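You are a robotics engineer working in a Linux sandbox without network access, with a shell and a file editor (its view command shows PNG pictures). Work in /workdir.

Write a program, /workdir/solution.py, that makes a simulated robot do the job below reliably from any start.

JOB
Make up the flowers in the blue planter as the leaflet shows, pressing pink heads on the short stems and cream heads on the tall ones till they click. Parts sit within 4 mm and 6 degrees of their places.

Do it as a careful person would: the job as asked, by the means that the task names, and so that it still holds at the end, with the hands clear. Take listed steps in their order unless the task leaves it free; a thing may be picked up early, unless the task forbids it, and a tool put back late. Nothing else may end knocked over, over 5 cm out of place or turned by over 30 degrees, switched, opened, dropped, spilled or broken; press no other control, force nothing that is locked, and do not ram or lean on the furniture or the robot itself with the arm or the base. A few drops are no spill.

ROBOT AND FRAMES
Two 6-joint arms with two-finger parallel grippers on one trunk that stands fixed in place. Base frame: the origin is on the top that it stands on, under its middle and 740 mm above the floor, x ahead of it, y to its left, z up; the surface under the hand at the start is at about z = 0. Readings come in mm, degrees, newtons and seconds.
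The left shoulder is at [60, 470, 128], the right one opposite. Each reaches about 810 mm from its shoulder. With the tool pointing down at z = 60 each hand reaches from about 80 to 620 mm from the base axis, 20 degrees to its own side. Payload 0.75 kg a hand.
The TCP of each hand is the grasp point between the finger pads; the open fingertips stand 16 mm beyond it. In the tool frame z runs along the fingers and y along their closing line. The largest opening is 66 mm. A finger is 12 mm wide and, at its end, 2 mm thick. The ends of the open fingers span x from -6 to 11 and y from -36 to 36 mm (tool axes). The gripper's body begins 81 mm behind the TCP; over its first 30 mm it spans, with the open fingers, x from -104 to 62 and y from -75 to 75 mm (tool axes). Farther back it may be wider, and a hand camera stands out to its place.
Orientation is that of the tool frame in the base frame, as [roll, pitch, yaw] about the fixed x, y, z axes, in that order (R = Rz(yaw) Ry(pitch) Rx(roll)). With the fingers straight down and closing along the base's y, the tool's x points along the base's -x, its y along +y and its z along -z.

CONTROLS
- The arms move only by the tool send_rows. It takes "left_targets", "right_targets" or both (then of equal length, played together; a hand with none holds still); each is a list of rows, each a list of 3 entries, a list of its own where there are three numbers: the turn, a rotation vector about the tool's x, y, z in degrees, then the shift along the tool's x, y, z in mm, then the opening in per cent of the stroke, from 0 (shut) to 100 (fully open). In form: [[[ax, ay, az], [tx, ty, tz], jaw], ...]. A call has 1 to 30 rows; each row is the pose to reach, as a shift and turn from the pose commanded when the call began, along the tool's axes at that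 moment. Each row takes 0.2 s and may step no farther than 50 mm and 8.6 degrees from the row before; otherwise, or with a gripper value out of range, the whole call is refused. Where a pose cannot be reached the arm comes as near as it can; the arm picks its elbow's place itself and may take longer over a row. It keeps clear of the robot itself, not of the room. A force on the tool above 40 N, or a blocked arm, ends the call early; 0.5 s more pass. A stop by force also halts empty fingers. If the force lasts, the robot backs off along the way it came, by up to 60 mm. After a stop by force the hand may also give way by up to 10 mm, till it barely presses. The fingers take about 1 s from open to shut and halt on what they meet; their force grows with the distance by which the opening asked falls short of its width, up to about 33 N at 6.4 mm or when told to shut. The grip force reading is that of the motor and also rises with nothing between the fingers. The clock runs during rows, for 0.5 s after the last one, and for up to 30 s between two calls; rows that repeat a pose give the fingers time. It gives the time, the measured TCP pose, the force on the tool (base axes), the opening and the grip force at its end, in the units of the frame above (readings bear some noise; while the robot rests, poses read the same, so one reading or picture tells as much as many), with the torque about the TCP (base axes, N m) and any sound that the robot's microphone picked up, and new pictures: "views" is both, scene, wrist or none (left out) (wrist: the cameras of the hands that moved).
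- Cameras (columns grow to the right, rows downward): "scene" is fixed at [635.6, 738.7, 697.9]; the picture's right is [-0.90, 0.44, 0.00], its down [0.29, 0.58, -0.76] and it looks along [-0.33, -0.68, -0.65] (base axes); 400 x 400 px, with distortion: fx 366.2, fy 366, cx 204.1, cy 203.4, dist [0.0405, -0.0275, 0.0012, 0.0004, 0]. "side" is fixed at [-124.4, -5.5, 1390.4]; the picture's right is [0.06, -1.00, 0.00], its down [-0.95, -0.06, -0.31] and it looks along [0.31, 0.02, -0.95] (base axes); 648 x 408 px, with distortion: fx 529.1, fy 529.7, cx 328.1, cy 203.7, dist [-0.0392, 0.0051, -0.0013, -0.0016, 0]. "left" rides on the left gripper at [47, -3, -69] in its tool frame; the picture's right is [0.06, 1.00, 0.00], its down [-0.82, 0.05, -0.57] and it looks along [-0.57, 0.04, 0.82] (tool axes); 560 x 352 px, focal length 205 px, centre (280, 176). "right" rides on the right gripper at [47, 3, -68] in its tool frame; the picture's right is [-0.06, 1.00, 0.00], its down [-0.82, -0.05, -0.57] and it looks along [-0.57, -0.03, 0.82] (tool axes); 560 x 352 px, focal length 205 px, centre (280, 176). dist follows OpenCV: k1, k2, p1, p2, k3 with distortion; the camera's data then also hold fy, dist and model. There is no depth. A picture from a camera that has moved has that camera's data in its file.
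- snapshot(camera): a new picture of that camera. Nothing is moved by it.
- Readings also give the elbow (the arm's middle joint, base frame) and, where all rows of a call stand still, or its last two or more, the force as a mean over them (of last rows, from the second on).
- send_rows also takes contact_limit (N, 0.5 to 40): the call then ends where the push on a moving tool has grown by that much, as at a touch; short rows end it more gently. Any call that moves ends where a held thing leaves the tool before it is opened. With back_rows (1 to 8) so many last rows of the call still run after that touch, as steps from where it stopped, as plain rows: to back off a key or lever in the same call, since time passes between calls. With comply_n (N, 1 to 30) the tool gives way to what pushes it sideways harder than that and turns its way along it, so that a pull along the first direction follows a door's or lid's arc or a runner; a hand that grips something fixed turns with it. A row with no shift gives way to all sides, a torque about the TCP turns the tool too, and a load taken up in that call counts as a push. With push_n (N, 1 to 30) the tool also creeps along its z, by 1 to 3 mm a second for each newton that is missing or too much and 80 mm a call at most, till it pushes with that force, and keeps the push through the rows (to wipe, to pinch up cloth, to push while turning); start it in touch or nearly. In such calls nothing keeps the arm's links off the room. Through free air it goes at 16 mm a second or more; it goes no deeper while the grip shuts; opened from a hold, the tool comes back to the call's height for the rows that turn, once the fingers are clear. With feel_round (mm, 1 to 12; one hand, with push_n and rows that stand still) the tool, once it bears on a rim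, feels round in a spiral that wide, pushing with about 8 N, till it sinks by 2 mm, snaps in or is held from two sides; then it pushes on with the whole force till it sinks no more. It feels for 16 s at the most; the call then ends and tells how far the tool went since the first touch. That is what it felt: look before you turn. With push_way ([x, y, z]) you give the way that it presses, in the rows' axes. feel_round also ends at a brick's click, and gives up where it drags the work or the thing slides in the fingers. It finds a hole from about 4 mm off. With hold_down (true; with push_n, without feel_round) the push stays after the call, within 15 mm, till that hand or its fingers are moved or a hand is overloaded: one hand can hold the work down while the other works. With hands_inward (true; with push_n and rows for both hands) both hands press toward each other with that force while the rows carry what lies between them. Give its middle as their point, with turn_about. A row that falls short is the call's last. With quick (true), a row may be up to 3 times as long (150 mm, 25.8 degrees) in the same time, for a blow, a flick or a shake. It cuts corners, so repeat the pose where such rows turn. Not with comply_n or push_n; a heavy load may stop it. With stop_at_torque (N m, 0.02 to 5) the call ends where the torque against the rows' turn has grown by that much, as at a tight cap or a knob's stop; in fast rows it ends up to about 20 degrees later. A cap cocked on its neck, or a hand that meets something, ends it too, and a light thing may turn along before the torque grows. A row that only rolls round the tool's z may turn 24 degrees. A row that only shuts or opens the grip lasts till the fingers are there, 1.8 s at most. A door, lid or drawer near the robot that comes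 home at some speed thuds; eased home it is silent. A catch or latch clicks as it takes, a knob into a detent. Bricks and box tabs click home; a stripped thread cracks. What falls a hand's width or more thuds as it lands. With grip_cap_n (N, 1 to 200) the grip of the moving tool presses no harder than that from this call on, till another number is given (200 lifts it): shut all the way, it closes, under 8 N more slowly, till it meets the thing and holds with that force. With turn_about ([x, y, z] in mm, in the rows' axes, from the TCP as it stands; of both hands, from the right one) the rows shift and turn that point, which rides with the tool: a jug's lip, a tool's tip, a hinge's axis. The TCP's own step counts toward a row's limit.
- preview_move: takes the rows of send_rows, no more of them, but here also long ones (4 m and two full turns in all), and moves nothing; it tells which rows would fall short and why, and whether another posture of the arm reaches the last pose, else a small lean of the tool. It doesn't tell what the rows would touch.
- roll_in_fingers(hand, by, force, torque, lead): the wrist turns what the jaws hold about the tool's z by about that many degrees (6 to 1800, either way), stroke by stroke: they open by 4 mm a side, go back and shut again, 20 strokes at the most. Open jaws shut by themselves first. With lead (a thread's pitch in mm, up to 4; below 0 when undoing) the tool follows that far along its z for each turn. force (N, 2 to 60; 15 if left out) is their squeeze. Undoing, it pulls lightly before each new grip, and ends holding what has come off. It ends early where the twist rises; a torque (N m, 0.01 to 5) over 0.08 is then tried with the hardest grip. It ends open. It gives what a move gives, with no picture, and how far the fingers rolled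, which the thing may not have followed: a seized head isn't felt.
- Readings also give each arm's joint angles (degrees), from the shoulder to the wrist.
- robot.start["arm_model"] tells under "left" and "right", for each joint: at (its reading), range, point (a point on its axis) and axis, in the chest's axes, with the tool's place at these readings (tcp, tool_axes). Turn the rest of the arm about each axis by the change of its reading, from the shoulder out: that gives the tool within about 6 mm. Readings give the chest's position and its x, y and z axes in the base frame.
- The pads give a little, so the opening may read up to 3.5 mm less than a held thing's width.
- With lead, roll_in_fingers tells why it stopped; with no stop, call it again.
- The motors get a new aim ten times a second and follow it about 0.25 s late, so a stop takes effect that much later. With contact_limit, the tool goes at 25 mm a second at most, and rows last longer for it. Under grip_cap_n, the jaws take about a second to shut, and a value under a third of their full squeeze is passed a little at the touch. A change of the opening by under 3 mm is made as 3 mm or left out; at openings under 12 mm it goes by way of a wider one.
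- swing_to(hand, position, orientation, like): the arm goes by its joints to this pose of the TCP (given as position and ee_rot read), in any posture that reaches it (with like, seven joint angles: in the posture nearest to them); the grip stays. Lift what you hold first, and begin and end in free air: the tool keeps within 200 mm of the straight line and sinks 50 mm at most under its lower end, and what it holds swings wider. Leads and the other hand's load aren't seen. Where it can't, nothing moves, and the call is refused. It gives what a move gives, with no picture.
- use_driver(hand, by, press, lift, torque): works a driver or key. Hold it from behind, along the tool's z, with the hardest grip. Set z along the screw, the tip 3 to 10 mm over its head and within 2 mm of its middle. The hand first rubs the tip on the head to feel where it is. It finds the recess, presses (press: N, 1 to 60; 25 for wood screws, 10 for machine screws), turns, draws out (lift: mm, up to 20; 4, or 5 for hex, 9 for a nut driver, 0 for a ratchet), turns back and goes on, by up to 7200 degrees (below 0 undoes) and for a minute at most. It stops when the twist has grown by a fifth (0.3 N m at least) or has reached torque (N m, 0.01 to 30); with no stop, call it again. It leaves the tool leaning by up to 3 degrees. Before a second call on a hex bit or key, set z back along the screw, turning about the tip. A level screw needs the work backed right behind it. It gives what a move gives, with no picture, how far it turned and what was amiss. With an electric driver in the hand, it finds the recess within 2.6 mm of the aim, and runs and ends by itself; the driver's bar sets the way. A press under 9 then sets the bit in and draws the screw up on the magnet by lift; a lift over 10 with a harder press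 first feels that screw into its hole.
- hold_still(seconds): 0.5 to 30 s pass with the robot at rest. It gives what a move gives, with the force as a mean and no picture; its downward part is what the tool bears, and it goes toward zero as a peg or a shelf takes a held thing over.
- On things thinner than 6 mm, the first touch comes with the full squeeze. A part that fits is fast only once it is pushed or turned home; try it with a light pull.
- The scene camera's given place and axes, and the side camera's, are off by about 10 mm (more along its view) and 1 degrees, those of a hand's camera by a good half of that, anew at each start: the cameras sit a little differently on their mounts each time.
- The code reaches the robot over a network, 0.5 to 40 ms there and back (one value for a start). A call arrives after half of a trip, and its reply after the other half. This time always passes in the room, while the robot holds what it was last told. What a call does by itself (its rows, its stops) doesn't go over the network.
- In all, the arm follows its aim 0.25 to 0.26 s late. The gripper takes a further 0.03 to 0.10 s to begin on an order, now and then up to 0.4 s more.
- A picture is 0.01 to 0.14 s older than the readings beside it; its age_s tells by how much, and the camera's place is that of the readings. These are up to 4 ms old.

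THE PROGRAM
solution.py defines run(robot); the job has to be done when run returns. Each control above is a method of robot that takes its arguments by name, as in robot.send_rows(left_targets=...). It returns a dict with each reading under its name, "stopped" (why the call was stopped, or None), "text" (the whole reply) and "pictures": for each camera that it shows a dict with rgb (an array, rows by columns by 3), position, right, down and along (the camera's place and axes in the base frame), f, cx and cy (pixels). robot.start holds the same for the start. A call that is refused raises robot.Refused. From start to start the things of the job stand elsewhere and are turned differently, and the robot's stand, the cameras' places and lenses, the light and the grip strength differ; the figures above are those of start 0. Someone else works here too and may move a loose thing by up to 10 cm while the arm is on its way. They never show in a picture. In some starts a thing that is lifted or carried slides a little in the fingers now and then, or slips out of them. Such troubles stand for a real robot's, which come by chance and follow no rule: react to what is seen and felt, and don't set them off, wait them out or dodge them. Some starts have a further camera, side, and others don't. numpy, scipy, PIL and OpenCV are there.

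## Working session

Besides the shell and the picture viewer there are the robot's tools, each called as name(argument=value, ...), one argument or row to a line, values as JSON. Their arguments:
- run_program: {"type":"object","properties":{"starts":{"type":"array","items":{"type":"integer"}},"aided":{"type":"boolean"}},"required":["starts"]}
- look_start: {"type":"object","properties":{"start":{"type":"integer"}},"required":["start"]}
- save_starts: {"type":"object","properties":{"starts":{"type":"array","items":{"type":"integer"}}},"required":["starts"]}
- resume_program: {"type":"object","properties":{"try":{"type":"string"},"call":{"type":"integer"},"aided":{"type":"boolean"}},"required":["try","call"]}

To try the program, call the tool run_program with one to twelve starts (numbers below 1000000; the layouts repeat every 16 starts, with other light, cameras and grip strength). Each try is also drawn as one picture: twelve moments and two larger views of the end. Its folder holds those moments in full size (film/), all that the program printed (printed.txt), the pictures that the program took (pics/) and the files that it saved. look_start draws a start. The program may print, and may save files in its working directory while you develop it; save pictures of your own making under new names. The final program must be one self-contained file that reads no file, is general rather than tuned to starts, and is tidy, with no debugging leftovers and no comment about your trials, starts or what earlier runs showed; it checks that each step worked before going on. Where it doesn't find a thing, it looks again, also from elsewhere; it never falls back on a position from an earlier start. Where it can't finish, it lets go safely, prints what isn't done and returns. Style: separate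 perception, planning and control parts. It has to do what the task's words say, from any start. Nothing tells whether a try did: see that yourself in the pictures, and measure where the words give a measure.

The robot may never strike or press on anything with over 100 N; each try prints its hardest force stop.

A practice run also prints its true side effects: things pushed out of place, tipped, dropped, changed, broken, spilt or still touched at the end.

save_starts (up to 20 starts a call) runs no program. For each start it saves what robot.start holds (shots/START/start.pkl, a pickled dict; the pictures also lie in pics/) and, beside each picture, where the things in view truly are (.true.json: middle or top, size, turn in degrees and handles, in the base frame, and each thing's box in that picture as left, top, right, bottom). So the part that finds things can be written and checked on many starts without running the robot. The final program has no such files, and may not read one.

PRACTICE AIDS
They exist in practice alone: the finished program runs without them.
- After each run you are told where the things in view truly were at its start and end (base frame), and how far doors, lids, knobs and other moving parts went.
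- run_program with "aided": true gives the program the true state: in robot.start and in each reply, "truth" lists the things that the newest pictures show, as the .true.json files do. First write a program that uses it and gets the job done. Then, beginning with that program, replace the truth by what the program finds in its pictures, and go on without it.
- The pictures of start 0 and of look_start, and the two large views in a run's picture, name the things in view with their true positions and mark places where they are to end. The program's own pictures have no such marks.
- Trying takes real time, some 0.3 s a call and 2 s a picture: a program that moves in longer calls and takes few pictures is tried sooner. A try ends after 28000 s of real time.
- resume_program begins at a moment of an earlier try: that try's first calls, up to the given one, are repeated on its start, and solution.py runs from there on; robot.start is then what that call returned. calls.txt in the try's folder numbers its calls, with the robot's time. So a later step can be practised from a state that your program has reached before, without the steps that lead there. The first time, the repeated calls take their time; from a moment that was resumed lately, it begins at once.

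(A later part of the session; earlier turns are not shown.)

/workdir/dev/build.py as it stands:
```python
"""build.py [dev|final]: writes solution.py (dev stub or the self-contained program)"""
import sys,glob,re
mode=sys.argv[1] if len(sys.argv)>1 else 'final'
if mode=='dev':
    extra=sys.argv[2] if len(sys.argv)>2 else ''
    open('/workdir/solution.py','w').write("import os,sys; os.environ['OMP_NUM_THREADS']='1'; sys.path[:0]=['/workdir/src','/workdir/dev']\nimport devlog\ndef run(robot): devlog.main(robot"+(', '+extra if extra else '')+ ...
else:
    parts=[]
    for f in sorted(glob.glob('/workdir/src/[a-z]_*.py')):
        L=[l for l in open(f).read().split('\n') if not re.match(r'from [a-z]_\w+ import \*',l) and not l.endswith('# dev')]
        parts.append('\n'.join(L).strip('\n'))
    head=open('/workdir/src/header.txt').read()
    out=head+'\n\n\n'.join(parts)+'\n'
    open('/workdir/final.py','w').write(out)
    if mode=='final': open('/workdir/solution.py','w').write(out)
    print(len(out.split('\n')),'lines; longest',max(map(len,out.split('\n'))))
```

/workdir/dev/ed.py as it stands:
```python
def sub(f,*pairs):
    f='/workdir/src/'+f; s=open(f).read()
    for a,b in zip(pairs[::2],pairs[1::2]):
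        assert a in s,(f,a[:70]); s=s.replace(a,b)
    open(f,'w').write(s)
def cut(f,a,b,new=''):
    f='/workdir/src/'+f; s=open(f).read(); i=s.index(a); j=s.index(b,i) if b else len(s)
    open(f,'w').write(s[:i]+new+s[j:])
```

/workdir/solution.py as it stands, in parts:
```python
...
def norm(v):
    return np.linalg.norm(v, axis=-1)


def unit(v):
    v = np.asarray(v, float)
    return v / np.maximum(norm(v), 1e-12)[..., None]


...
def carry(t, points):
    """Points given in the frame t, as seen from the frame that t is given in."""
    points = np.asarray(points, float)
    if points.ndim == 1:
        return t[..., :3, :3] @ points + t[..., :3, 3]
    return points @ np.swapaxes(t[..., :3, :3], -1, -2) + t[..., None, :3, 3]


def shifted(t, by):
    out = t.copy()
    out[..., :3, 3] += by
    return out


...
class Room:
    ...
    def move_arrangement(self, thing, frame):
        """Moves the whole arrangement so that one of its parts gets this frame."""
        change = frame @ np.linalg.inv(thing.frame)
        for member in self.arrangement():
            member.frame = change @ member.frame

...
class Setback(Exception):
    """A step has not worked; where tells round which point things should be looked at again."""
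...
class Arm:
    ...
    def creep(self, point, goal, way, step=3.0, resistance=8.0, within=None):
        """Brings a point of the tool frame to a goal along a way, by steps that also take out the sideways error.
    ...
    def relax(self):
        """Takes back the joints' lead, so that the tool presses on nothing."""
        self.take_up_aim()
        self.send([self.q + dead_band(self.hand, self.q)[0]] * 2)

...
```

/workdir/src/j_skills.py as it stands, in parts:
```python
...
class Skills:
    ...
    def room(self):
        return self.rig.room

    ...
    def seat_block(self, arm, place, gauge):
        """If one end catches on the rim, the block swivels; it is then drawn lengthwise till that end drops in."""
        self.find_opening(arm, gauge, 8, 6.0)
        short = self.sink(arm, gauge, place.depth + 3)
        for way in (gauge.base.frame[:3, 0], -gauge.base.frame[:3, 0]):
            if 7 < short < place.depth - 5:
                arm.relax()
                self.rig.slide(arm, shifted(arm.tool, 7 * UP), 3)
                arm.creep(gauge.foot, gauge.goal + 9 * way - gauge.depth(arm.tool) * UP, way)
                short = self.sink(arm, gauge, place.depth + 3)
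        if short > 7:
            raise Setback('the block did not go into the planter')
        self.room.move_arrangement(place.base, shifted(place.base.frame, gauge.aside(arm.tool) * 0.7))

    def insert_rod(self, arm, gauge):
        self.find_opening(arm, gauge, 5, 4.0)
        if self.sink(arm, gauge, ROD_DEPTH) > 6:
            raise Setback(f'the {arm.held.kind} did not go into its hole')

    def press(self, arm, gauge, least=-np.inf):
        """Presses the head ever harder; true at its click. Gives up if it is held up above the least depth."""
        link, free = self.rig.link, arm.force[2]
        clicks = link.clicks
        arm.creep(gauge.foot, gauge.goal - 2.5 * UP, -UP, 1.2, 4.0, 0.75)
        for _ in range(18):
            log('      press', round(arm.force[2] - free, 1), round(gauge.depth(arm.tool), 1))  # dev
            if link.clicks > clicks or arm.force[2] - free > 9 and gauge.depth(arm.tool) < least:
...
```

```bash
cd /workdir/dev && python t72.py -v 032_start25 039_start5009 040_start70005 041_start5012 | awk '!/^[0-9]+ send \[ *-?[0-9]{2,}\./' | cut -c1-210 | head -170
```

```text
== 032_start25
90 send [-6.7 99.9 55. ] yaw 1 tilt 1 planter [0. 0.] HOLD block left 1.1
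91 send [-0.  1. 84.] yaw 0 tilt 1 planter [0. 0.] 
92 send [ 0.  0. 84.] yaw 0 tilt 1 planter [0. 0.] viewpoint right [-203. -116.   96.]
93 snap [ 0.  0. 84.] yaw 0 tilt 1 planter [0. 0.] gauge [0.78 123 0.71] [1 149 1] || goal [334.4 112.5  41.4] change [-0.1 -1.2 -2.2] sd 4.21 tilt [1.  0.5]
94 send [ 0.  0. 71.] yaw -1 tilt 1 planter [0. 0.] 
95 send [ 1. -2. 58.] yaw -1 tilt 1 planter [0. 0.] 
96 send [ 0.1 -3.  56. ] yaw -1 tilt 1 planter [0. 0.] viewpoint right [  -0. -279.  113.]
97 snap [ 0.1 -3.  56. ] yaw -1 tilt 1 planter [0. 0.] gauge [0.94 166 1] [0.88 48 0.78] || goal [334.9 112.8  41.1] change [ 0.58  0.26 -0.35] sd 1.31 tilt [-0.62  0.47]
98 send [ 0.1 -3.  54. ] yaw -1 tilt 1 planter [0. 0.] 
99 send [ 0.1 -3.  54. ] yaw -1 tilt 1 planter [0. 0.] viewpoint right [-204.   55.  134.]
100 snap [ 0.1 -3.  54. ] yaw -1 tilt 1 planter [0. 0.] gauge [0.68 204 0.07] [1 16 0.95] || goal [335.4 113.3  41.5] change [0.52 0.6  0.49] sd 0.79 tilt [-0.9  -0.51]
101 send [-1. -0. 53.] yaw 0 tilt 1 planter [0. 0.] 
102 send [-1. -1. 52.] yaw 0 tilt 1 planter [0. 0.] creep [ 1.7 -1.8 -3.7] [-2.1  1.7 -2.5]
103 send [-1. -0. 52.] yaw 0 tilt 1 planter [0. 0.] creep [ 1.6 -1.7 -3.5] [-2.   2.  -2.9]
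104 send [-1. -0. 50.] yaw 0 tilt 2 planter [0. 0.] creep [ 1.3 -2.2 -1.4] [-1.8  3.5 -4. ]
105 send [-1. -0. 48.] yaw 0 tilt 2 planter [0. 0.] creep [ 1.2 -2.3  0.7] [-3.7  4.1 -3.7] || creep [ 1.2 -2.3 -9.8] [-3.7  4.1 -3.7]
106 send [-0.  1. 46.] yaw 0 tilt 2 planter [0. 0.] creep [ 0.2 -1.4 -8.2] [-4.4  4.8 -4.3]
107 send [ 1.  1. 46.] yaw 0 tilt 2 planter [0. 0.] creep [-0.3 -0.1 -7.7] [-4.5  5.3 -4.9]
108 send [ 1.  2. 45.] yaw 0 tilt 2 planter [0. 0.] creep [-0.5  0.2 -6.5] [-2.7  3.6 -4.1]
109 send [ 2.  2. 45.] yaw 0 tilt 2 planter [0. 0.] creep [-0.6  0.7 -6.5] [-3.2  7.3 -0.9]
110 send [ 2.  2. 45.] yaw 0 tilt 2 planter [0. 0.] creep [-0.6  0.7 -6.5] [-1.3  3.7  1.5]
111 send [ 2.  2. 44.] yaw 0 tilt 2 planter [0. 0.] creep [-0.5  0.7 -6.2] [-0.7  3.4  2.6] || feeling at 1.78 [-0.5  0.7  1.8]
112 send [ 1.  2. 44.] yaw 0 tilt 2 planter [0. 0.] 
113 send [-1. -0. 44.] yaw 0 tilt 2 planter [0. 0.] 
114 send [-2. -0. 43.] yaw 0 tilt 2 planter [0. 0.] creep [ 1.5 -2.9  2.5] [ 3.7 -4.3 -2.3]
115 send [-1. -0. 27.] yaw 0 tilt 7 planter [0. 0.] ! send_rows {'stopped': 'stopped in row 3 (left hand): it sank and bears again, or is held
116 swin [-1. -0. 27.] yaw 0 tilt 7 planter [0. 0.] 
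117 send [-1. -0. 27.] yaw 0 tilt 7 planter [0. 0.] creep [  0.   -0.1 -17.6] [ 1.7 -2.5  4.4]
118 send [-1. -1. 27.] yaw 0 tilt 7 planter [0. 0.] creep [ -0.1  -0.  -17.4] [ 0.   0.1 12.4]
119 send [-1. -1. 27.] yaw 0 tilt 7 planter [0. 0.] creep [ -0.1   0.2 -17.3] [-2.9  2.  15.4]
120 send [-1. -1. 27.] yaw 0 tilt 7 planter [0. 0.] creep [ -0.2   0.3 -17.2] [-4.7  5.3 20.4] || depth 19.84
121 send [-1. -1. 27.] yaw 0 tilt 7 planter [0. 0.] 
122 send [-2. -1. 29.] yaw 0 tilt 8 planter [-1. -0.] 
123 send [-2. -1. 29.] yaw 0 tilt 8 planter [-1. -0.] creep [ 1.6 -9.7 -0.2] [ 0.4 -1.5 -3.7]
124 send [-2. -1. 29.] yaw 0 tilt 8 planter [-1. -0.] creep [ 1.5 -9.6 -0.3] [-2.8  4.7 -4.3]
125 send [ 1.  1. 32.] yaw 0 tilt 7 planter [-1. -0.] creep [ 0.  -7.1 -2.8] [-4.2  5.6 -5. ]
126 send [ 2.  1. 32.] yaw 0 tilt 8 planter [-1. -0.] creep [-0.1 -6.1 -2.9] [-5.9  9.4 -2.6]
127 send [ 1.  1. 31.] yaw 0 tilt 7 planter [0. 0.] creep [-0.1 -6.4 -1.6] [-6.1 12.4 -0.8]
128 send [ 1.  1. 29.] yaw 0 tilt 6 planter [2. 0.] creep [-0.9 -4.5  0.1] [-4.7 11.5 -2.3]
129 send [ 2.  1. 28.] yaw 0 tilt 6 planter [4.  1.1] creep [-1.2 -2.4  0.7] [-4.8 12.2 -3.2]
130 send [ 1.  1. 28.] yaw 0 tilt 5 planter [7.  1.1] creep [-1.6  0.5  0.5] [-2.9 11.1 -3.5] || creep [  0.    0.  -19.2] [-2.9 11.1 -3.5]
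131 send [ 1.  1. 27.] yaw 0 tilt 5 planter [9.  2.2] creep [ -0.3   1.6 -18.3] [-2.3  7.2 -1.2]
132 send [ 1.  1. 25.] yaw 0 tilt 4 planter [11.   2.2] creep [ -1.2   3.2 -16. ] [0.6 4.  1.7]
133 send [ 1.  1. 23.] yaw 0 tilt 3 planter [11.   2.2] creep [ -1.2   2.9 -13.3] [0.3 4.6 0.8]
134 send [ 1.  0. 18.] yaw 0 tilt 2 planter [11.   2.2] creep [-0.2  2.9 -8.5] [ 1.5  1.1 -0.6]
135 send [ 1. -1. 14.] yaw 0 tilt 1 planter [11.   2.2] creep [ 0.2  2.7 -4.5] [2.3 0.  0.3]
136 send [ 0. -1. 11.] yaw 0 tilt 0 planter [11.   2.2] creep [ 0.7  2.1 -2. ] [ 2.5 -2.6  6.7]
137 send [ 0. -1. 11.] yaw 0 tilt 0 planter [11.   2.2] creep [ 0.7  2.3 -2. ] [ 3.6 -3.3 12.5] || depth 34.98
138 send [ 0. -1. 11.] yaw 0 tilt 0 planter [11.   2.2] 
139 send [ 0. -1. 11.] yaw 0 tilt 0 planter [11.   2.2] 
== 039_start5009
89 send [  3.5 249.2  53. ] yaw -10 tilt 1 planter [0. 0.] HOLD block left 2.3
90 send [-1.2  0.8 78. ] yaw 1 tilt 1 planter [0. 0.] 
91 send [-1.  -0.2 78. ] yaw 1 tilt 1 planter [0. 0.] viewpoint right [ 151. -151.  135.]
92 snap [-1.  -0.2 78. ] yaw 1 tilt 1 planter [0. 0.] gauge [0.65 154 1] [0.86 44 0.81] || goal [228.2 122.   41.6] change [ 0.7   0.24 -0.62] sd 3.84 tilt [ 0.5 -1.7]
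93 send [-2.  -0.4 68. ] yaw 2 tilt 2 planter [0. 0.] 
94 send [-0.8 -1.2 61. ] yaw 2 tilt 3 planter [0. 0.] 
95 send [-1.6 -2.3 59. ] yaw 2 tilt 2 planter [0. 0.] 
96 send [-1.6 -2.3 59. ] yaw 2 tilt 2 planter [0. 0.] viewpoint right [-139. -242.  112.]
97 snap [-1.6 -2.3 59. ] yaw 2 tilt 2 planter [0. 0.] gauge [0.76 161 0.65] [0.82 20 0.76] || goal [228.3 121.9  41.9] change [ 0.1  -0.08  0.26] sd 1.57 tilt [0. 2.]
98 send [-1.6 -2.3 59. ] yaw 2 tilt 2 planter [0. 0.] viewpoint right [-179.  -50.  169.]
99 snap [-1.6 -2.3 59. ] yaw 2 tilt 2 planter [0. 0.] gauge [0.88 202 1] [0.82 28 0.94] || goal [228.  122.1  41.6] change [-0.33  0.24 -0.3 ] sd 1.06 tilt [-3.2  1.1]
100 send [-1.8 -1.4 53. ] yaw -1 tilt 2 planter [0. 0.] 
101 send [-2.8 -1.6 53. ] yaw -1 tilt 2 planter [0. 0.] creep [ 1.9 -2.3 -5.9] [-1.2  1.1 -2.1]
102 send [-2.8 -1.6 51. ] yaw -1 tilt 2 planter [0. 0.] creep [ 1.8 -2.5 -3.8] [-1.7  2.1 -3.6]
103 send [-2.8 -1.6 48. ] yaw -1 tilt 2 planter [0. 0.] creep [ 1.9 -3.2 -1.4] [-3.3  3.  -3.3]
104 send [-2.2  0.6 48. ] yaw -1 tilt 2 planter [0. 0.] creep [ 0.4 -1.2 -0.8] [-2.6  3.  -3.8]
105 send [-1.2  0.8 47. ] yaw -1 tilt 3 planter [0. 0.] creep [ 0.5 -0.8  0.1] [-2.4  3.9 -3.2] || creep [  0.5  -0.8 -10.4] [-2.4  3.9 -3.2]
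106 send [-1.2  0.8 46. ] yaw -1 tilt 2 planter [0. 0.] creep [-0.2 -0.2 -9.7] [-1.8  2.8 -2.8]
107 send [-0.2  1.  45. ] yaw -1 tilt 3 planter [0. 0.] creep [ 0.1  0.5 -8.7] [-2.9  3.4 -1.9]
108 send [-0.2  1.  45. ] yaw -1 tilt 3 planter [0. 0.] creep [-0.2  1.1 -8.6] [-2.7  1.7 -1.5]
109 send [ 0.6  2.2 45. ] yaw -1 tilt 3 planter [0. 0.] creep [-0.6  1.5 -8.7] [-1.5  1.5 -1.7]
110 send [ 0.6  2.2 44. ] yaw -1 tilt 3 planter [0. 0.] creep [-0.6  1.8 -8.3] [-1.6  0.7  2.3]
111 send [ 0.6  2.2 44. ] yaw -1 tilt 3 planter [0. 0.] creep [-0.7  2.  -8.3] [-1.6  1.6 10.5] || feeling at -0.3 [-0.7  2.  -0.3]
112 send [ 0.6  2.2 44. ] yaw -1 tilt 3 planter [0. 0.] 
113 send [-3.1  0.4 45. ] yaw -1 tilt 3 planter [0. 0.] 
114 send [-4.1  0.2 44. ] yaw -1 tilt 3 planter [0. 0.] creep [ 0.3 -3.2  2. ] [ 2.  -3.5 -0.5]
115 send [-1.2  0.8 28. ] yaw -1 tilt 8 planter [-2.2  0.6] ! send_rows {'stopped': 'stopped in row 3 (left hand): it sank and bears again, or is held
116 swin [-1.2  0.8 28. ] yaw -1 tilt 8 planter [-2.2  0.6] 
117 send [-1.2  0.8 28. ] yaw -1 tilt 8 planter [-2.2  0.6] creep [  0.    0.1 -21. ] [ 0.7 -1.7  4.9]
118 send [-1.2  0.8 28. ] yaw -1 tilt 8 planter [-2.2  0.6] creep [ -0.    0.2 -20.9] [-1.   1.8 11.1]
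119 send [-1.2  0.8 28. ] yaw -1 tilt 8 planter [-2.2  0.6] creep [ -0.    0.2 -20.8] [-2.8  7.6 18.3] || depth 16.21
120 send [-1.2  0.8 28. ] yaw -1 tilt 8 planter [-2.2  0.6] 
121 send [-2.3  1.6 31. ] yaw -1 tilt 9 planter [-2.9 -0.6] 
122 send [-2.3  1.6 31. ] yaw -1 tilt 9 planter [-2.9 -0.6] creep [ -2.7 -11.3  -0.3] [-1.7  2.7 -5. ]
123 send [-0.4  2.  32. ] yaw -1 tilt 9 planter [-2.9 -0.6] creep [-2.6 -8.6 -1.9] [-2.7  3.  -4.4]
124 send [ 1.8  1.4 34. ] yaw -1 tilt 9 planter [-2.9 -0.6] creep [-1.6 -6.9 -3. ] [-1.   3.5 -4.3]
125 send [ 1.8  1.4 34. ] yaw -1 tilt 9 planter [-2.9 -0.6] creep [-1.8 -6.5 -3. ] [-2.3  6.9 -1. ]
126 send [ 1.6  2.3 32. ] yaw -1 tilt 8 planter [-2.  -0.4] creep [-2.3 -6.1 -1.7] [-2.5  9.4  1.6]
127 send [ 1.   0.2 29. ] yaw 0 tilt 7 planter [-0.2  1. ] creep [-1.6 -5.   0.9] [-2.4 10.3 -2. ]
128 send [ 1.   0.2 29. ] yaw 0 tilt 7 planter [2.9 0.6] creep [-0.5 -2.7  1.3] [-1.8  7.2 -3.4]
129 send [ 1.   0.2 30. ] yaw 0 tilt 6 planter [6.9 1.3] creep [-0.2  1.3  0.8] [-2.1  8.4 -3.6] || creep [  0.    0.  -22.1] [-2.1  8.4 -3.6]
130 send [ 0.8  1.2 27. ] yaw 0 tilt 5 planter [9.  0.7] creep [ -0.2   2.4 -19.7] [ 0.1  7.9 -0.2]
131 send [ 0.8  1.2 25. ] yaw 0 tilt 4 planter [10.   0.9] creep [ -0.6   3.2 -17.9] [0.1 4.8 1.3]
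132 send [ 1.   0.2 23. ] yaw 1 tilt 4 planter [10.   0.9] creep [ -0.1   2.9 -15.2] [ 1.2  1.7 -0.1]
133 send [ 0.  0. 19.] yaw 0 tilt 4 planter [10.   0.9] creep [  0.1   2.3 -11.7] [ 2.  -1.8 -1.8]
134 send [-1.  -0.2 17. ] yaw 0 tilt 3 planter [10.   0.9] creep [-0.   1.4 -9. ] [ 1.6 -0.4  0.7]
135 send [-1.  -0.2 12. ] yaw 0 tilt 3 planter [10.   0.9] creep [-0.4  0.  -4.5] [0.8 0.5 0.6]
136 send [-1.  -0.2 12. ] yaw 0 tilt 2 planter [10.   0.9] creep [-0.4  0.1 -4.4] [-1.2  9.8 18.2] || depth 32.58
137 send [-1.  -0.2 11. ] yaw 0 tilt 0 planter [10.   0.9] 
138 send [-1.  -0.2 11. ] yaw 0 tilt 0 planter [10.   0.9] 
== 040_start70005
92 send [ 9.2 -7.2 86. ] yaw 10 tilt 0 planter [0. 0.] 
93 send [-0.9  1.1 80. ] yaw 0 tilt 0 planter [0. 0.] 
94 send [-0.7  2.1 79. ] yaw 0 tilt 0 planter [0. 0.] viewpoint right [  -0. -235.   94.]
95 snap [-0.7  2.1 79. ] yaw 0 tilt 0 planter [0. 0.] gauge [0.66 136 0.87] [1 138 1] || goal [188.1 253.1  40.8] change [ 0.5 -0.6 -1.9] sd 4.19 tilt [-0.14 -0.05]
96 send [-0.1 -1.  70. ] yaw 0 tilt 0 planter [0. 0.] 
97 send [ 1.  -0.1 58. ] yaw 0 tilt 1 planter [0. 0.] 
98 send [ 0.1  1.  57. ] yaw 0 tilt 1 planter [0. 0.] viewpoint right [ 196. -197.  114.]
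99 snap [ 0.1  1.  57. ] yaw 0 tilt 1 planter [0. 0.] gauge [0.84 107 0.99] [0.94 18 0.93] || goal [188.3 254.6  40.2] change [ 0.1  1.5 -0.6] sd 2.23 tilt [0.4  0.96]
100 send [ 0.1  1.  55. ] yaw 0 tilt 1 planter [0. 0.] 
101 send [-0.7  2.1 54. ] yaw 0 tilt 1 planter [0. 0.] viewpoint right [-385. -225.  182.]
102 snap [-0.7  2.1 54. ] yaw 0 tilt 1 planter [0. 0.] gauge [0.94 99 1] [1 10 0.98] || goal [188.3 254.5  40.3] change [ 0.06 -0.15  0.09] sd 1.32 tilt [0.76 0.47]
103 send [-0.7  2.1 54. ] yaw 0 tilt 1 planter [0. 0.] 
104 send [-0.7  2.1 54. ] yaw 0 tilt 1 planter [0. 0.] 
105 send [-0.7  2.1 54. ] yaw 0 tilt 1 planter [0. 0.] viewpoint right [-107. -183.  136.]
106 snap [-0.7  2.1 54. ] yaw 0 tilt 1 planter [0. 0.] gauge [0.88 171 1] [1 30 0.99] || goal [189.3 253.2  40.8] change [ 1.  -1.2  0.5] sd 1.16 tilt [-0.1 -2. ]
107 send [ 0.1  1.  53. ] yaw 1 tilt 1 planter [0. 0.] 
108 send [ 0.1  1.  53. ] yaw 1 tilt 1 planter [0. 0.] creep [ 1.  -1.  -5.6] [ 0.7 -1.6 -2.1]
109 send [ 1.  -0.1 52. ] yaw 1 tilt 1 planter [0. 0.] creep [-0.1 -0.  -5. ] [-0.1 -1.  -1.6]
110 send [ 2.  -0.2 51. ] yaw 1 tilt 1 planter [0. 0.] creep [-0.5  0.4 -4.4] [ 0.5 -0.4 -2. ]
111 send [ 2.  -0.2 49. ] yaw 1 tilt 1 planter [0. 0.] creep [-0.6  0.3 -1.7] [ 0.5  0.3 -1.2]
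112 send [ 2.  -0.2 46. ] yaw 1 tilt 1 planter [0. 0.] creep [-0.57  0.45  0.48] [ 0.5 -0.4 -0.6] || creep [ -0.6   0.4 -10. ] [ 0.5 -0.4 -0.6]
113 send [ 1.  -0.1 45. ] yaw 1 tilt 1 planter [0. 0.] creep [-0.1  0.1 -8.6] [ 0.6  0.1 -1.1]
114 send [ 1.  -0.1 44. ] yaw 1 tilt 1 planter [0. 0.] creep [ 0.   0.3 -8. ] [ 0.3 -1.5  1.6]
115 send [ 1.  -0.1 42. ] yaw 1 tilt 1 planter [0. 0.] creep [ 0.3  0.6 -6. ] [-0.8  0.1  4.4]
116 send [ 1.  -0.1 42. ] yaw 1 tilt 1 planter [0. 0.] creep [ 0.3  0.6 -6. ] [ 0.4  1.2 11.5] || feeling at 1.99 [0.3 0.6 2. ]
117 send [ 1.  -0.1 42. ] yaw 1 tilt 1 planter [0. 0.] 
118 send [-0.7  2.1 44. ] yaw 0 tilt 1 planter [0. 0.] 
119 send [ 0.2  2.  44. ] yaw 0 tilt 1 planter [0. 0.] creep [ 1.6 -2.  -0.2] [-0.8 -2.  -4.5]
120 send [ 2.3  1.7 11. ] yaw 0 tilt 0 planter [2.  7.8] ! send_rows {'the left tool went since the first touch': [2.1, 7.5, -0.9]}
121 swin [ 2.1  0.7 11. ] yaw 0 tilt 0 planter [2.  7.8] 
122 send [ 2.1  0.7 11. ] yaw 0 tilt 0 planter [2.  7.8] creep [ 0.1  0.  -3.1] [ 0.5 -1.8  4.8]
123 send [ 2.1  0.7 11. ] yaw 0 tilt 0 planter [2.  7.8] creep [ 0.1  0.1 -3.1] [-2.4  4.2 16.6]
124 send [ 2.3  1.7 11. ] yaw 0 tilt 0 planter [2.  7.8] creep [-0.1  0.1 -2.8] [-5.7  8.4 30.2] || depth 34.19
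125 send [ 2.3  1.7 11. ] yaw 0 tilt 0 planter [2.  7.8] 
126 send [ 2.3  1.7 11. ] yaw 0 tilt 0 planter [2.  7.8] 
== 041_start5012
91 send [ 0.  1. 84.] yaw 0 tilt 0 planter [0. 0.] 
92 send [-1. -1. 84.] yaw 0 tilt 0 planter [0. 0.] 
93 send [-1. -1. 84.] yaw 0 tilt 0 planter [0. 0.] viewpoint right [-165. -165.   95.]
94 snap [-1. -1. 84.] yaw 0 tilt 0 planter [0. 0.] gauge [0.65 97 0.53] [1 110 1] || goal [286.5 267.3  41. ] change [ 0.2 -1.2 -2.3] sd 4.22 tilt [0.36 0.49]
95 send [-1.  0. 70.] yaw -1 tilt 0 planter [0. 0.] 
96 send [ 0. -1. 59.] yaw -1 tilt 1 planter [0. 0.] 
97 send [ 0. -2. 57.] yaw -1 tilt 1 planter [0. 0.] viewpoint right [  59. -224.   93.]
98 snap [ 0. -2. 57.] yaw -1 tilt 1 planter [0. 0.] gauge [0.76 101 0.34] [0.68 19 0.57] || goal [287.4 268.1  40.5] change [ 0.93  0.76 -0.46] sd 2.06 tilt [-0.58 -0.84]
99 send [-1. -2. 56.] yaw -1 tilt 1 planter [0. 0.] 
100 send [-1. -3. 55.] yaw -1 tilt 1 planter [0. 0.] 
101 send [-1. -3. 55.] yaw -1 tilt 1 planter [0. 0.] 
102 send [-1. -3. 55.] yaw -1 tilt 1 planter [0. 0.] viewpoint right [-429. -115.  181.]
103 snap [-1. -3. 55.] yaw -1 tilt 1 planter [0. 0.] gauge [0.93 137 1] [0.75 12 0.81] || goal [287.2 267.3  40.6] change [-0.21 -0.75  0.07] sd 1.52 tilt [ 0.4 -1.4]
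104 send [-1. -3. 55.] yaw -1 tilt 1 planter [0. 0.] 
105 send [-1. -3. 54.] yaw -1 tilt 1 planter [0. 0.] 
106 send [-1. -3. 54.] yaw -1 tilt 1 planter [0. 0.] viewpoint right [ -60. -224.   95.]
107 snap [-1. -3. 54.] yaw -1 tilt 1 planter [0. 0.] gauge [0.73 118 0.12] [0.86 23 0.75] || goal [286.4 267.2  40.9] change [-0.77 -0.13  0.26] sd 1.23 tilt [-0.6 -1.3]
108 send [-1. -1. 54.] yaw 0 tilt 1 planter [0. 0.] 
109 send [ 0. -1. 54.] yaw 0 tilt 1 planter [0. 0.] creep [ 1.2 -0.5 -5.8] [-0.5 -0.3 -1.9]
110 send [ 1.  0. 54.] yaw 0 tilt 1 planter [0. 0.] creep [-0.1  0.7 -5.4] [-0.9 -0.2 -2.3]
111 send [ 1.  1. 52.] yaw 0 tilt 1 planter [0. 0.] creep [-0.9  0.8 -3.5] [ 0.6  0.2 -1. ]
112 send [ 0.  0. 50.] yaw 0 tilt 1 planter [0. 0.] creep [ 0.1  0.1 -1.6] [-0.3 -1.8 -1.2]
113 send [ 0.  0. 48.] yaw 0 tilt 1 planter [0. 0.] creep [-0.28 -0.22  0.59] [-0.1 -0.3 -1.6] || creep [-0.3 -0.2 -9.9] [-0.1 -0.3 -1.6]
114 send [ 0.  0. 47.] yaw 0 tilt 1 planter [0. 0.] creep [-0.2 -0.3 -8.6] [ 0.9  0.2 -1.6]
115 send [ 0.  1. 45.] yaw 0 tilt 1 planter [0. 0.] creep [-0.4 -0.2 -6.7] [ 0.4 -0.9 -1.9]
116 send [ 0.  0. 44.] yaw 0 tilt 1 planter [0. 0.] creep [-0.3  0.1 -5.9] [ 1.5  0.1 -0.3]
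117 send [ 0.  0. 43.] yaw -1 tilt 1 planter [0. 0.] creep [-0.2  0.2 -5. ] [-0.4  1.5  6.6]
118 send [ 0.  0. 43.] yaw -1 tilt 1 planter [0. 0.] creep [-0.2  0.3 -5. ] [-1.2  0.9 12.6]
119 send [ 0.  0. 43.] yaw -1 tilt 0 planter [0. 0.] creep [-0.2  0.2 -5. ] [-2.3  2.1 19.4] || feeling at 2.96 [-0.2  0.2  3. ]
120 send [ 0.  0. 43.] yaw -1 tilt 1 planter [0. 0.] 
121 send [-2. -2. 43.] yaw 0 tilt 1 planter [0. 0.] 
```

```bash
cd /workdir && sed -n 85,223p src/h_arm.py
```

```text
        for q in path:
            side = np.clip(side + (q - last) / (0.05 * DEG), -1, 1)
            extra = extra * np.exp(-np.abs(q - last).max() / (60 * DEG))
            middle, half = dead_band(self.hand, q)
            aims.append(q + middle + side * half + extra)
            last = q
        return aims

    def send(self, aims, **options):
        """Sends joint aims as rows; false if the robot cut them short."""
        steps, self.creeping = [], False
        for before, after in zip([self.aim] + aims, aims):
            count = max(1, int(np.ceil(row_cost(forward(self.hand, before), forward(self.hand, after)))))
            steps += list(np.linspace(before, after, count + 1)[1:])
        for first in range(0, len(steps), ROWS_PER_CALL):
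            part = np.array(steps[first:first + ROWS_PER_CALL])
            rows = [[(turn_vector(row[:3, :3]) / DEG).tolist(), row[:3, 3].tolist(), self.jaw]
                    for row in inverse(forward(self.hand, self.aim)) @ forward(self.hand, part)]
            reply = self.link.call('send_rows', **{self.hand + '_targets': rows}, **options)
            self.aim = part[-1]
            if reply['stopped'] or any('out of reach' in key for key in reply):
                self.aim, self.aim_known = self.q, False
                return False
        return True

    def follow(self, path, **options):
        """One row for each of the path's postures."""
        self.take_up_aim()
        done = self.send(self.aims_for(path), **options)
        self.trust_lead = True
        return done

    def travel(self, corners, pace=0.85):
        """Goes through the postures on straight joint lines, easing in and out of each."""
        path = []
        for a, b in zip([self.q] + list(corners), corners):
            fine = np.linspace(a, b, 25)
            tools = forward(self.hand, fine)
            reached = np.cumsum([0] + [max(row_cost(*pair), np.abs(b - a).max() / (240 * DEG), 1e-6)
                                       for pair in zip(tools, tools[1:])])
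            count = int(np.ceil(reached[-1] / pace)) + 2
            speed = np.minimum(1, 0.35 * np.minimum(np.arange(1, count + 1), np.arange(count, 0, -1)))
            at = np.cumsum(speed) / speed.sum() * reached[-1]
            path += list(np.stack([np.interp(at, reached, joint) for joint in fine.T], 1))
        return self.follow(path)

    def go_straight(self, target, step=12.0, **options):
        """Moves the tool on a straight line by step mm a row; false if that can't be done."""
        path = self.model.joints(pose_line(self.tool, target, step), self.q[4] < 0)
        if not np.all(np.abs(np.diff(np.vstack([self.q, path]), axis=0)) < 30 * DEG):
            return False
        return self.follow(path, **options)

    def nudge(self, shift):
        """Shifts the aim a little."""
        self.take_up_aim()
        return self.send([joints_for(self.hand, shifted(forward(self.hand, self.aim), shift), self.aim[4] < 0)])

    def take_up_slack(self, way):
        """Leads the shoulder and the elbow most of the way through their dead bands, so as to go off along a way."""
        self.take_up_aim()
        q = self.q
        change = joints_for(self.hand, shifted(forward(self.hand, q), way), q[4] < 0) - q
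        toward = np.sign(change) * (np.abs(change) > 0.02 * DEG) * [0, 1, 1, 0, 0, 0]
        slack = toward * np.maximum(0.6 - toward * self.lead()[0], 0) * dead_band(self.hand, q)[1]
        if np.abs(slack).max() > 0.15 * DEG:
            self.send([self.aim + slack])

    def creep(self, point, goal, way, step=3.0, resistance=8.0, within=None):
        """Brings a point of the tool frame to a goal along a way, by steps that also take out the sideways error.

        It slows down unless that error is within so much (a step, if left out). False if it is held up, that is,
        if it stays where it is while the push grows by more than the resistance.
        """
        if not self.creeping:
            self.take_up_slack(way)
        first = -self.force @ way
        most, reached = first + resistance + 4, (goal - carry(self.tool, point)) @ way
        for _ in range(40):
            miss, push = goal - carry(self.tool, point), -self.force @ way
            ahead = miss @ way
            log('      creep', miss, self.force)  # dev
            if ahead < 0.5:
                self.creeping = True
                return True
            if ahead < reached - 0.6 * step:
                most, reached = min(push, first + 10) + resistance, ahead
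            aside = miss - ahead * way
            pace = step * max(1 / (1 + (norm(aside) / (within or step)) ** 4), 0.12 if within else 0.3)
            if push > most or not self.nudge(0.6 * aside + min(ahead + 0.3, pace) * way):
                break
        return False

    def lean(self, force):
        """Adds to the joints' aims what it takes for the tool to press by so much more without giving way."""
        q = self.q
        slope = (forward(self.hand, q + 1e-5 * np.eye(6))[:, :3, 3] - forward(self.hand, q)[:3, 3]) / 1e-5
        return self.send([self.aim + slope @ force / JOINT_STIFFNESS] * 2)

    def relax(self):
        """Takes back the joints' lead, so that the tool presses on nothing."""
        self.take_up_aim()
        self.send([self.q + dead_band(self.hand, self.q)[0]] * 2)

    def grip(self, opening):
        """Sets the fingers to an opening in mm; 0 shuts them with full force."""
        self.take_up_aim()
        self.jaw = float(np.clip(100 * opening / FULL_OPENING, 0, 100))
        self.send([self.aim] * 3)

    def push_down(self, force, **options):
        """Lets the tool creep downward until it presses with the force."""
        self.take_up_aim()
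        way = forward(self.hand, self.aim)[:3, :3].T @ -UP
        self.send([self.aim] * 3, push_n=force, push_way=way.tolist(), **options)
        self.aim, self.aim_known = self.q, False

    def look(self):
        return View(self.link.models, self.hand, self.link.picture(self.hand))


class Link:
    """The robot, with its latest readings and a count of the clicks that it has heard."""

    def __init__(self, robot):
        self.robot, self.reply, self.clicks = robot, robot.start, 0
        self.models = {hand: ArmModel(hand, robot.start) for hand in SIDE}

    def call(self, name, **arguments):
        try:
            self.reply = getattr(self.robot, name)(**arguments)
        except self.robot.Refused as refusal:
            raise Setback(f'the robot refused a move: {refusal}') from None
        self.clicks += any(word in str(self.reply.get('heard')) for word in ('snap', 'click'))
        return self.reply

    def picture(self, camera):
        self.reply = {**self.reply, **self.robot.snapshot(camera=camera)}
        return self.reply
```

```bash
cd /workdir/dev && python - <<'EOF'
from ed import *
sub('j_skills.py',
'''            raise Setback('the block did not go into the planter')
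        self.room.move_arrangement(place.base, shifted(place.base.frame, gauge.aside(arm.tool) * 0.7))
''','''            raise Setback('the block did not go into the planter')
        self.slide_back(arm, gauge)
        self.room.move_arrangement(place.base, shifted(place.base.frame, gauge.aside(arm.tool) * 0.7))

    @staticmethod
    def slide_back(arm, gauge):
        """If seating the block has dragged the planter, slides both back to where the planter stood."""
        arm.relax()
        aside = gauge.aside(arm.tool)
        log('dragged', aside)  # dev
        if norm(aside) > 3:
            arm.creep(gauge.foot, carry(arm.tool, gauge.foot) - aside, -unit(aside), 2.5, 14.0)
            arm.relax()
            log('slid back', gauge.aside(arm.tool))  # dev
''')
EOF
cd .. && python dev/build.py dev "stop=lambda a: a[:2]==('STEP','sprig')" && cat solution.py
```

```text
import os,sys; os.environ['OMP_NUM_THREADS']='1'; sys.path[:0]=['/workdir/src','/workdir/dev']
import devlog
def run(robot): devlog.main(robot, stop=lambda a: a[:2]==('STEP','sprig'))
```

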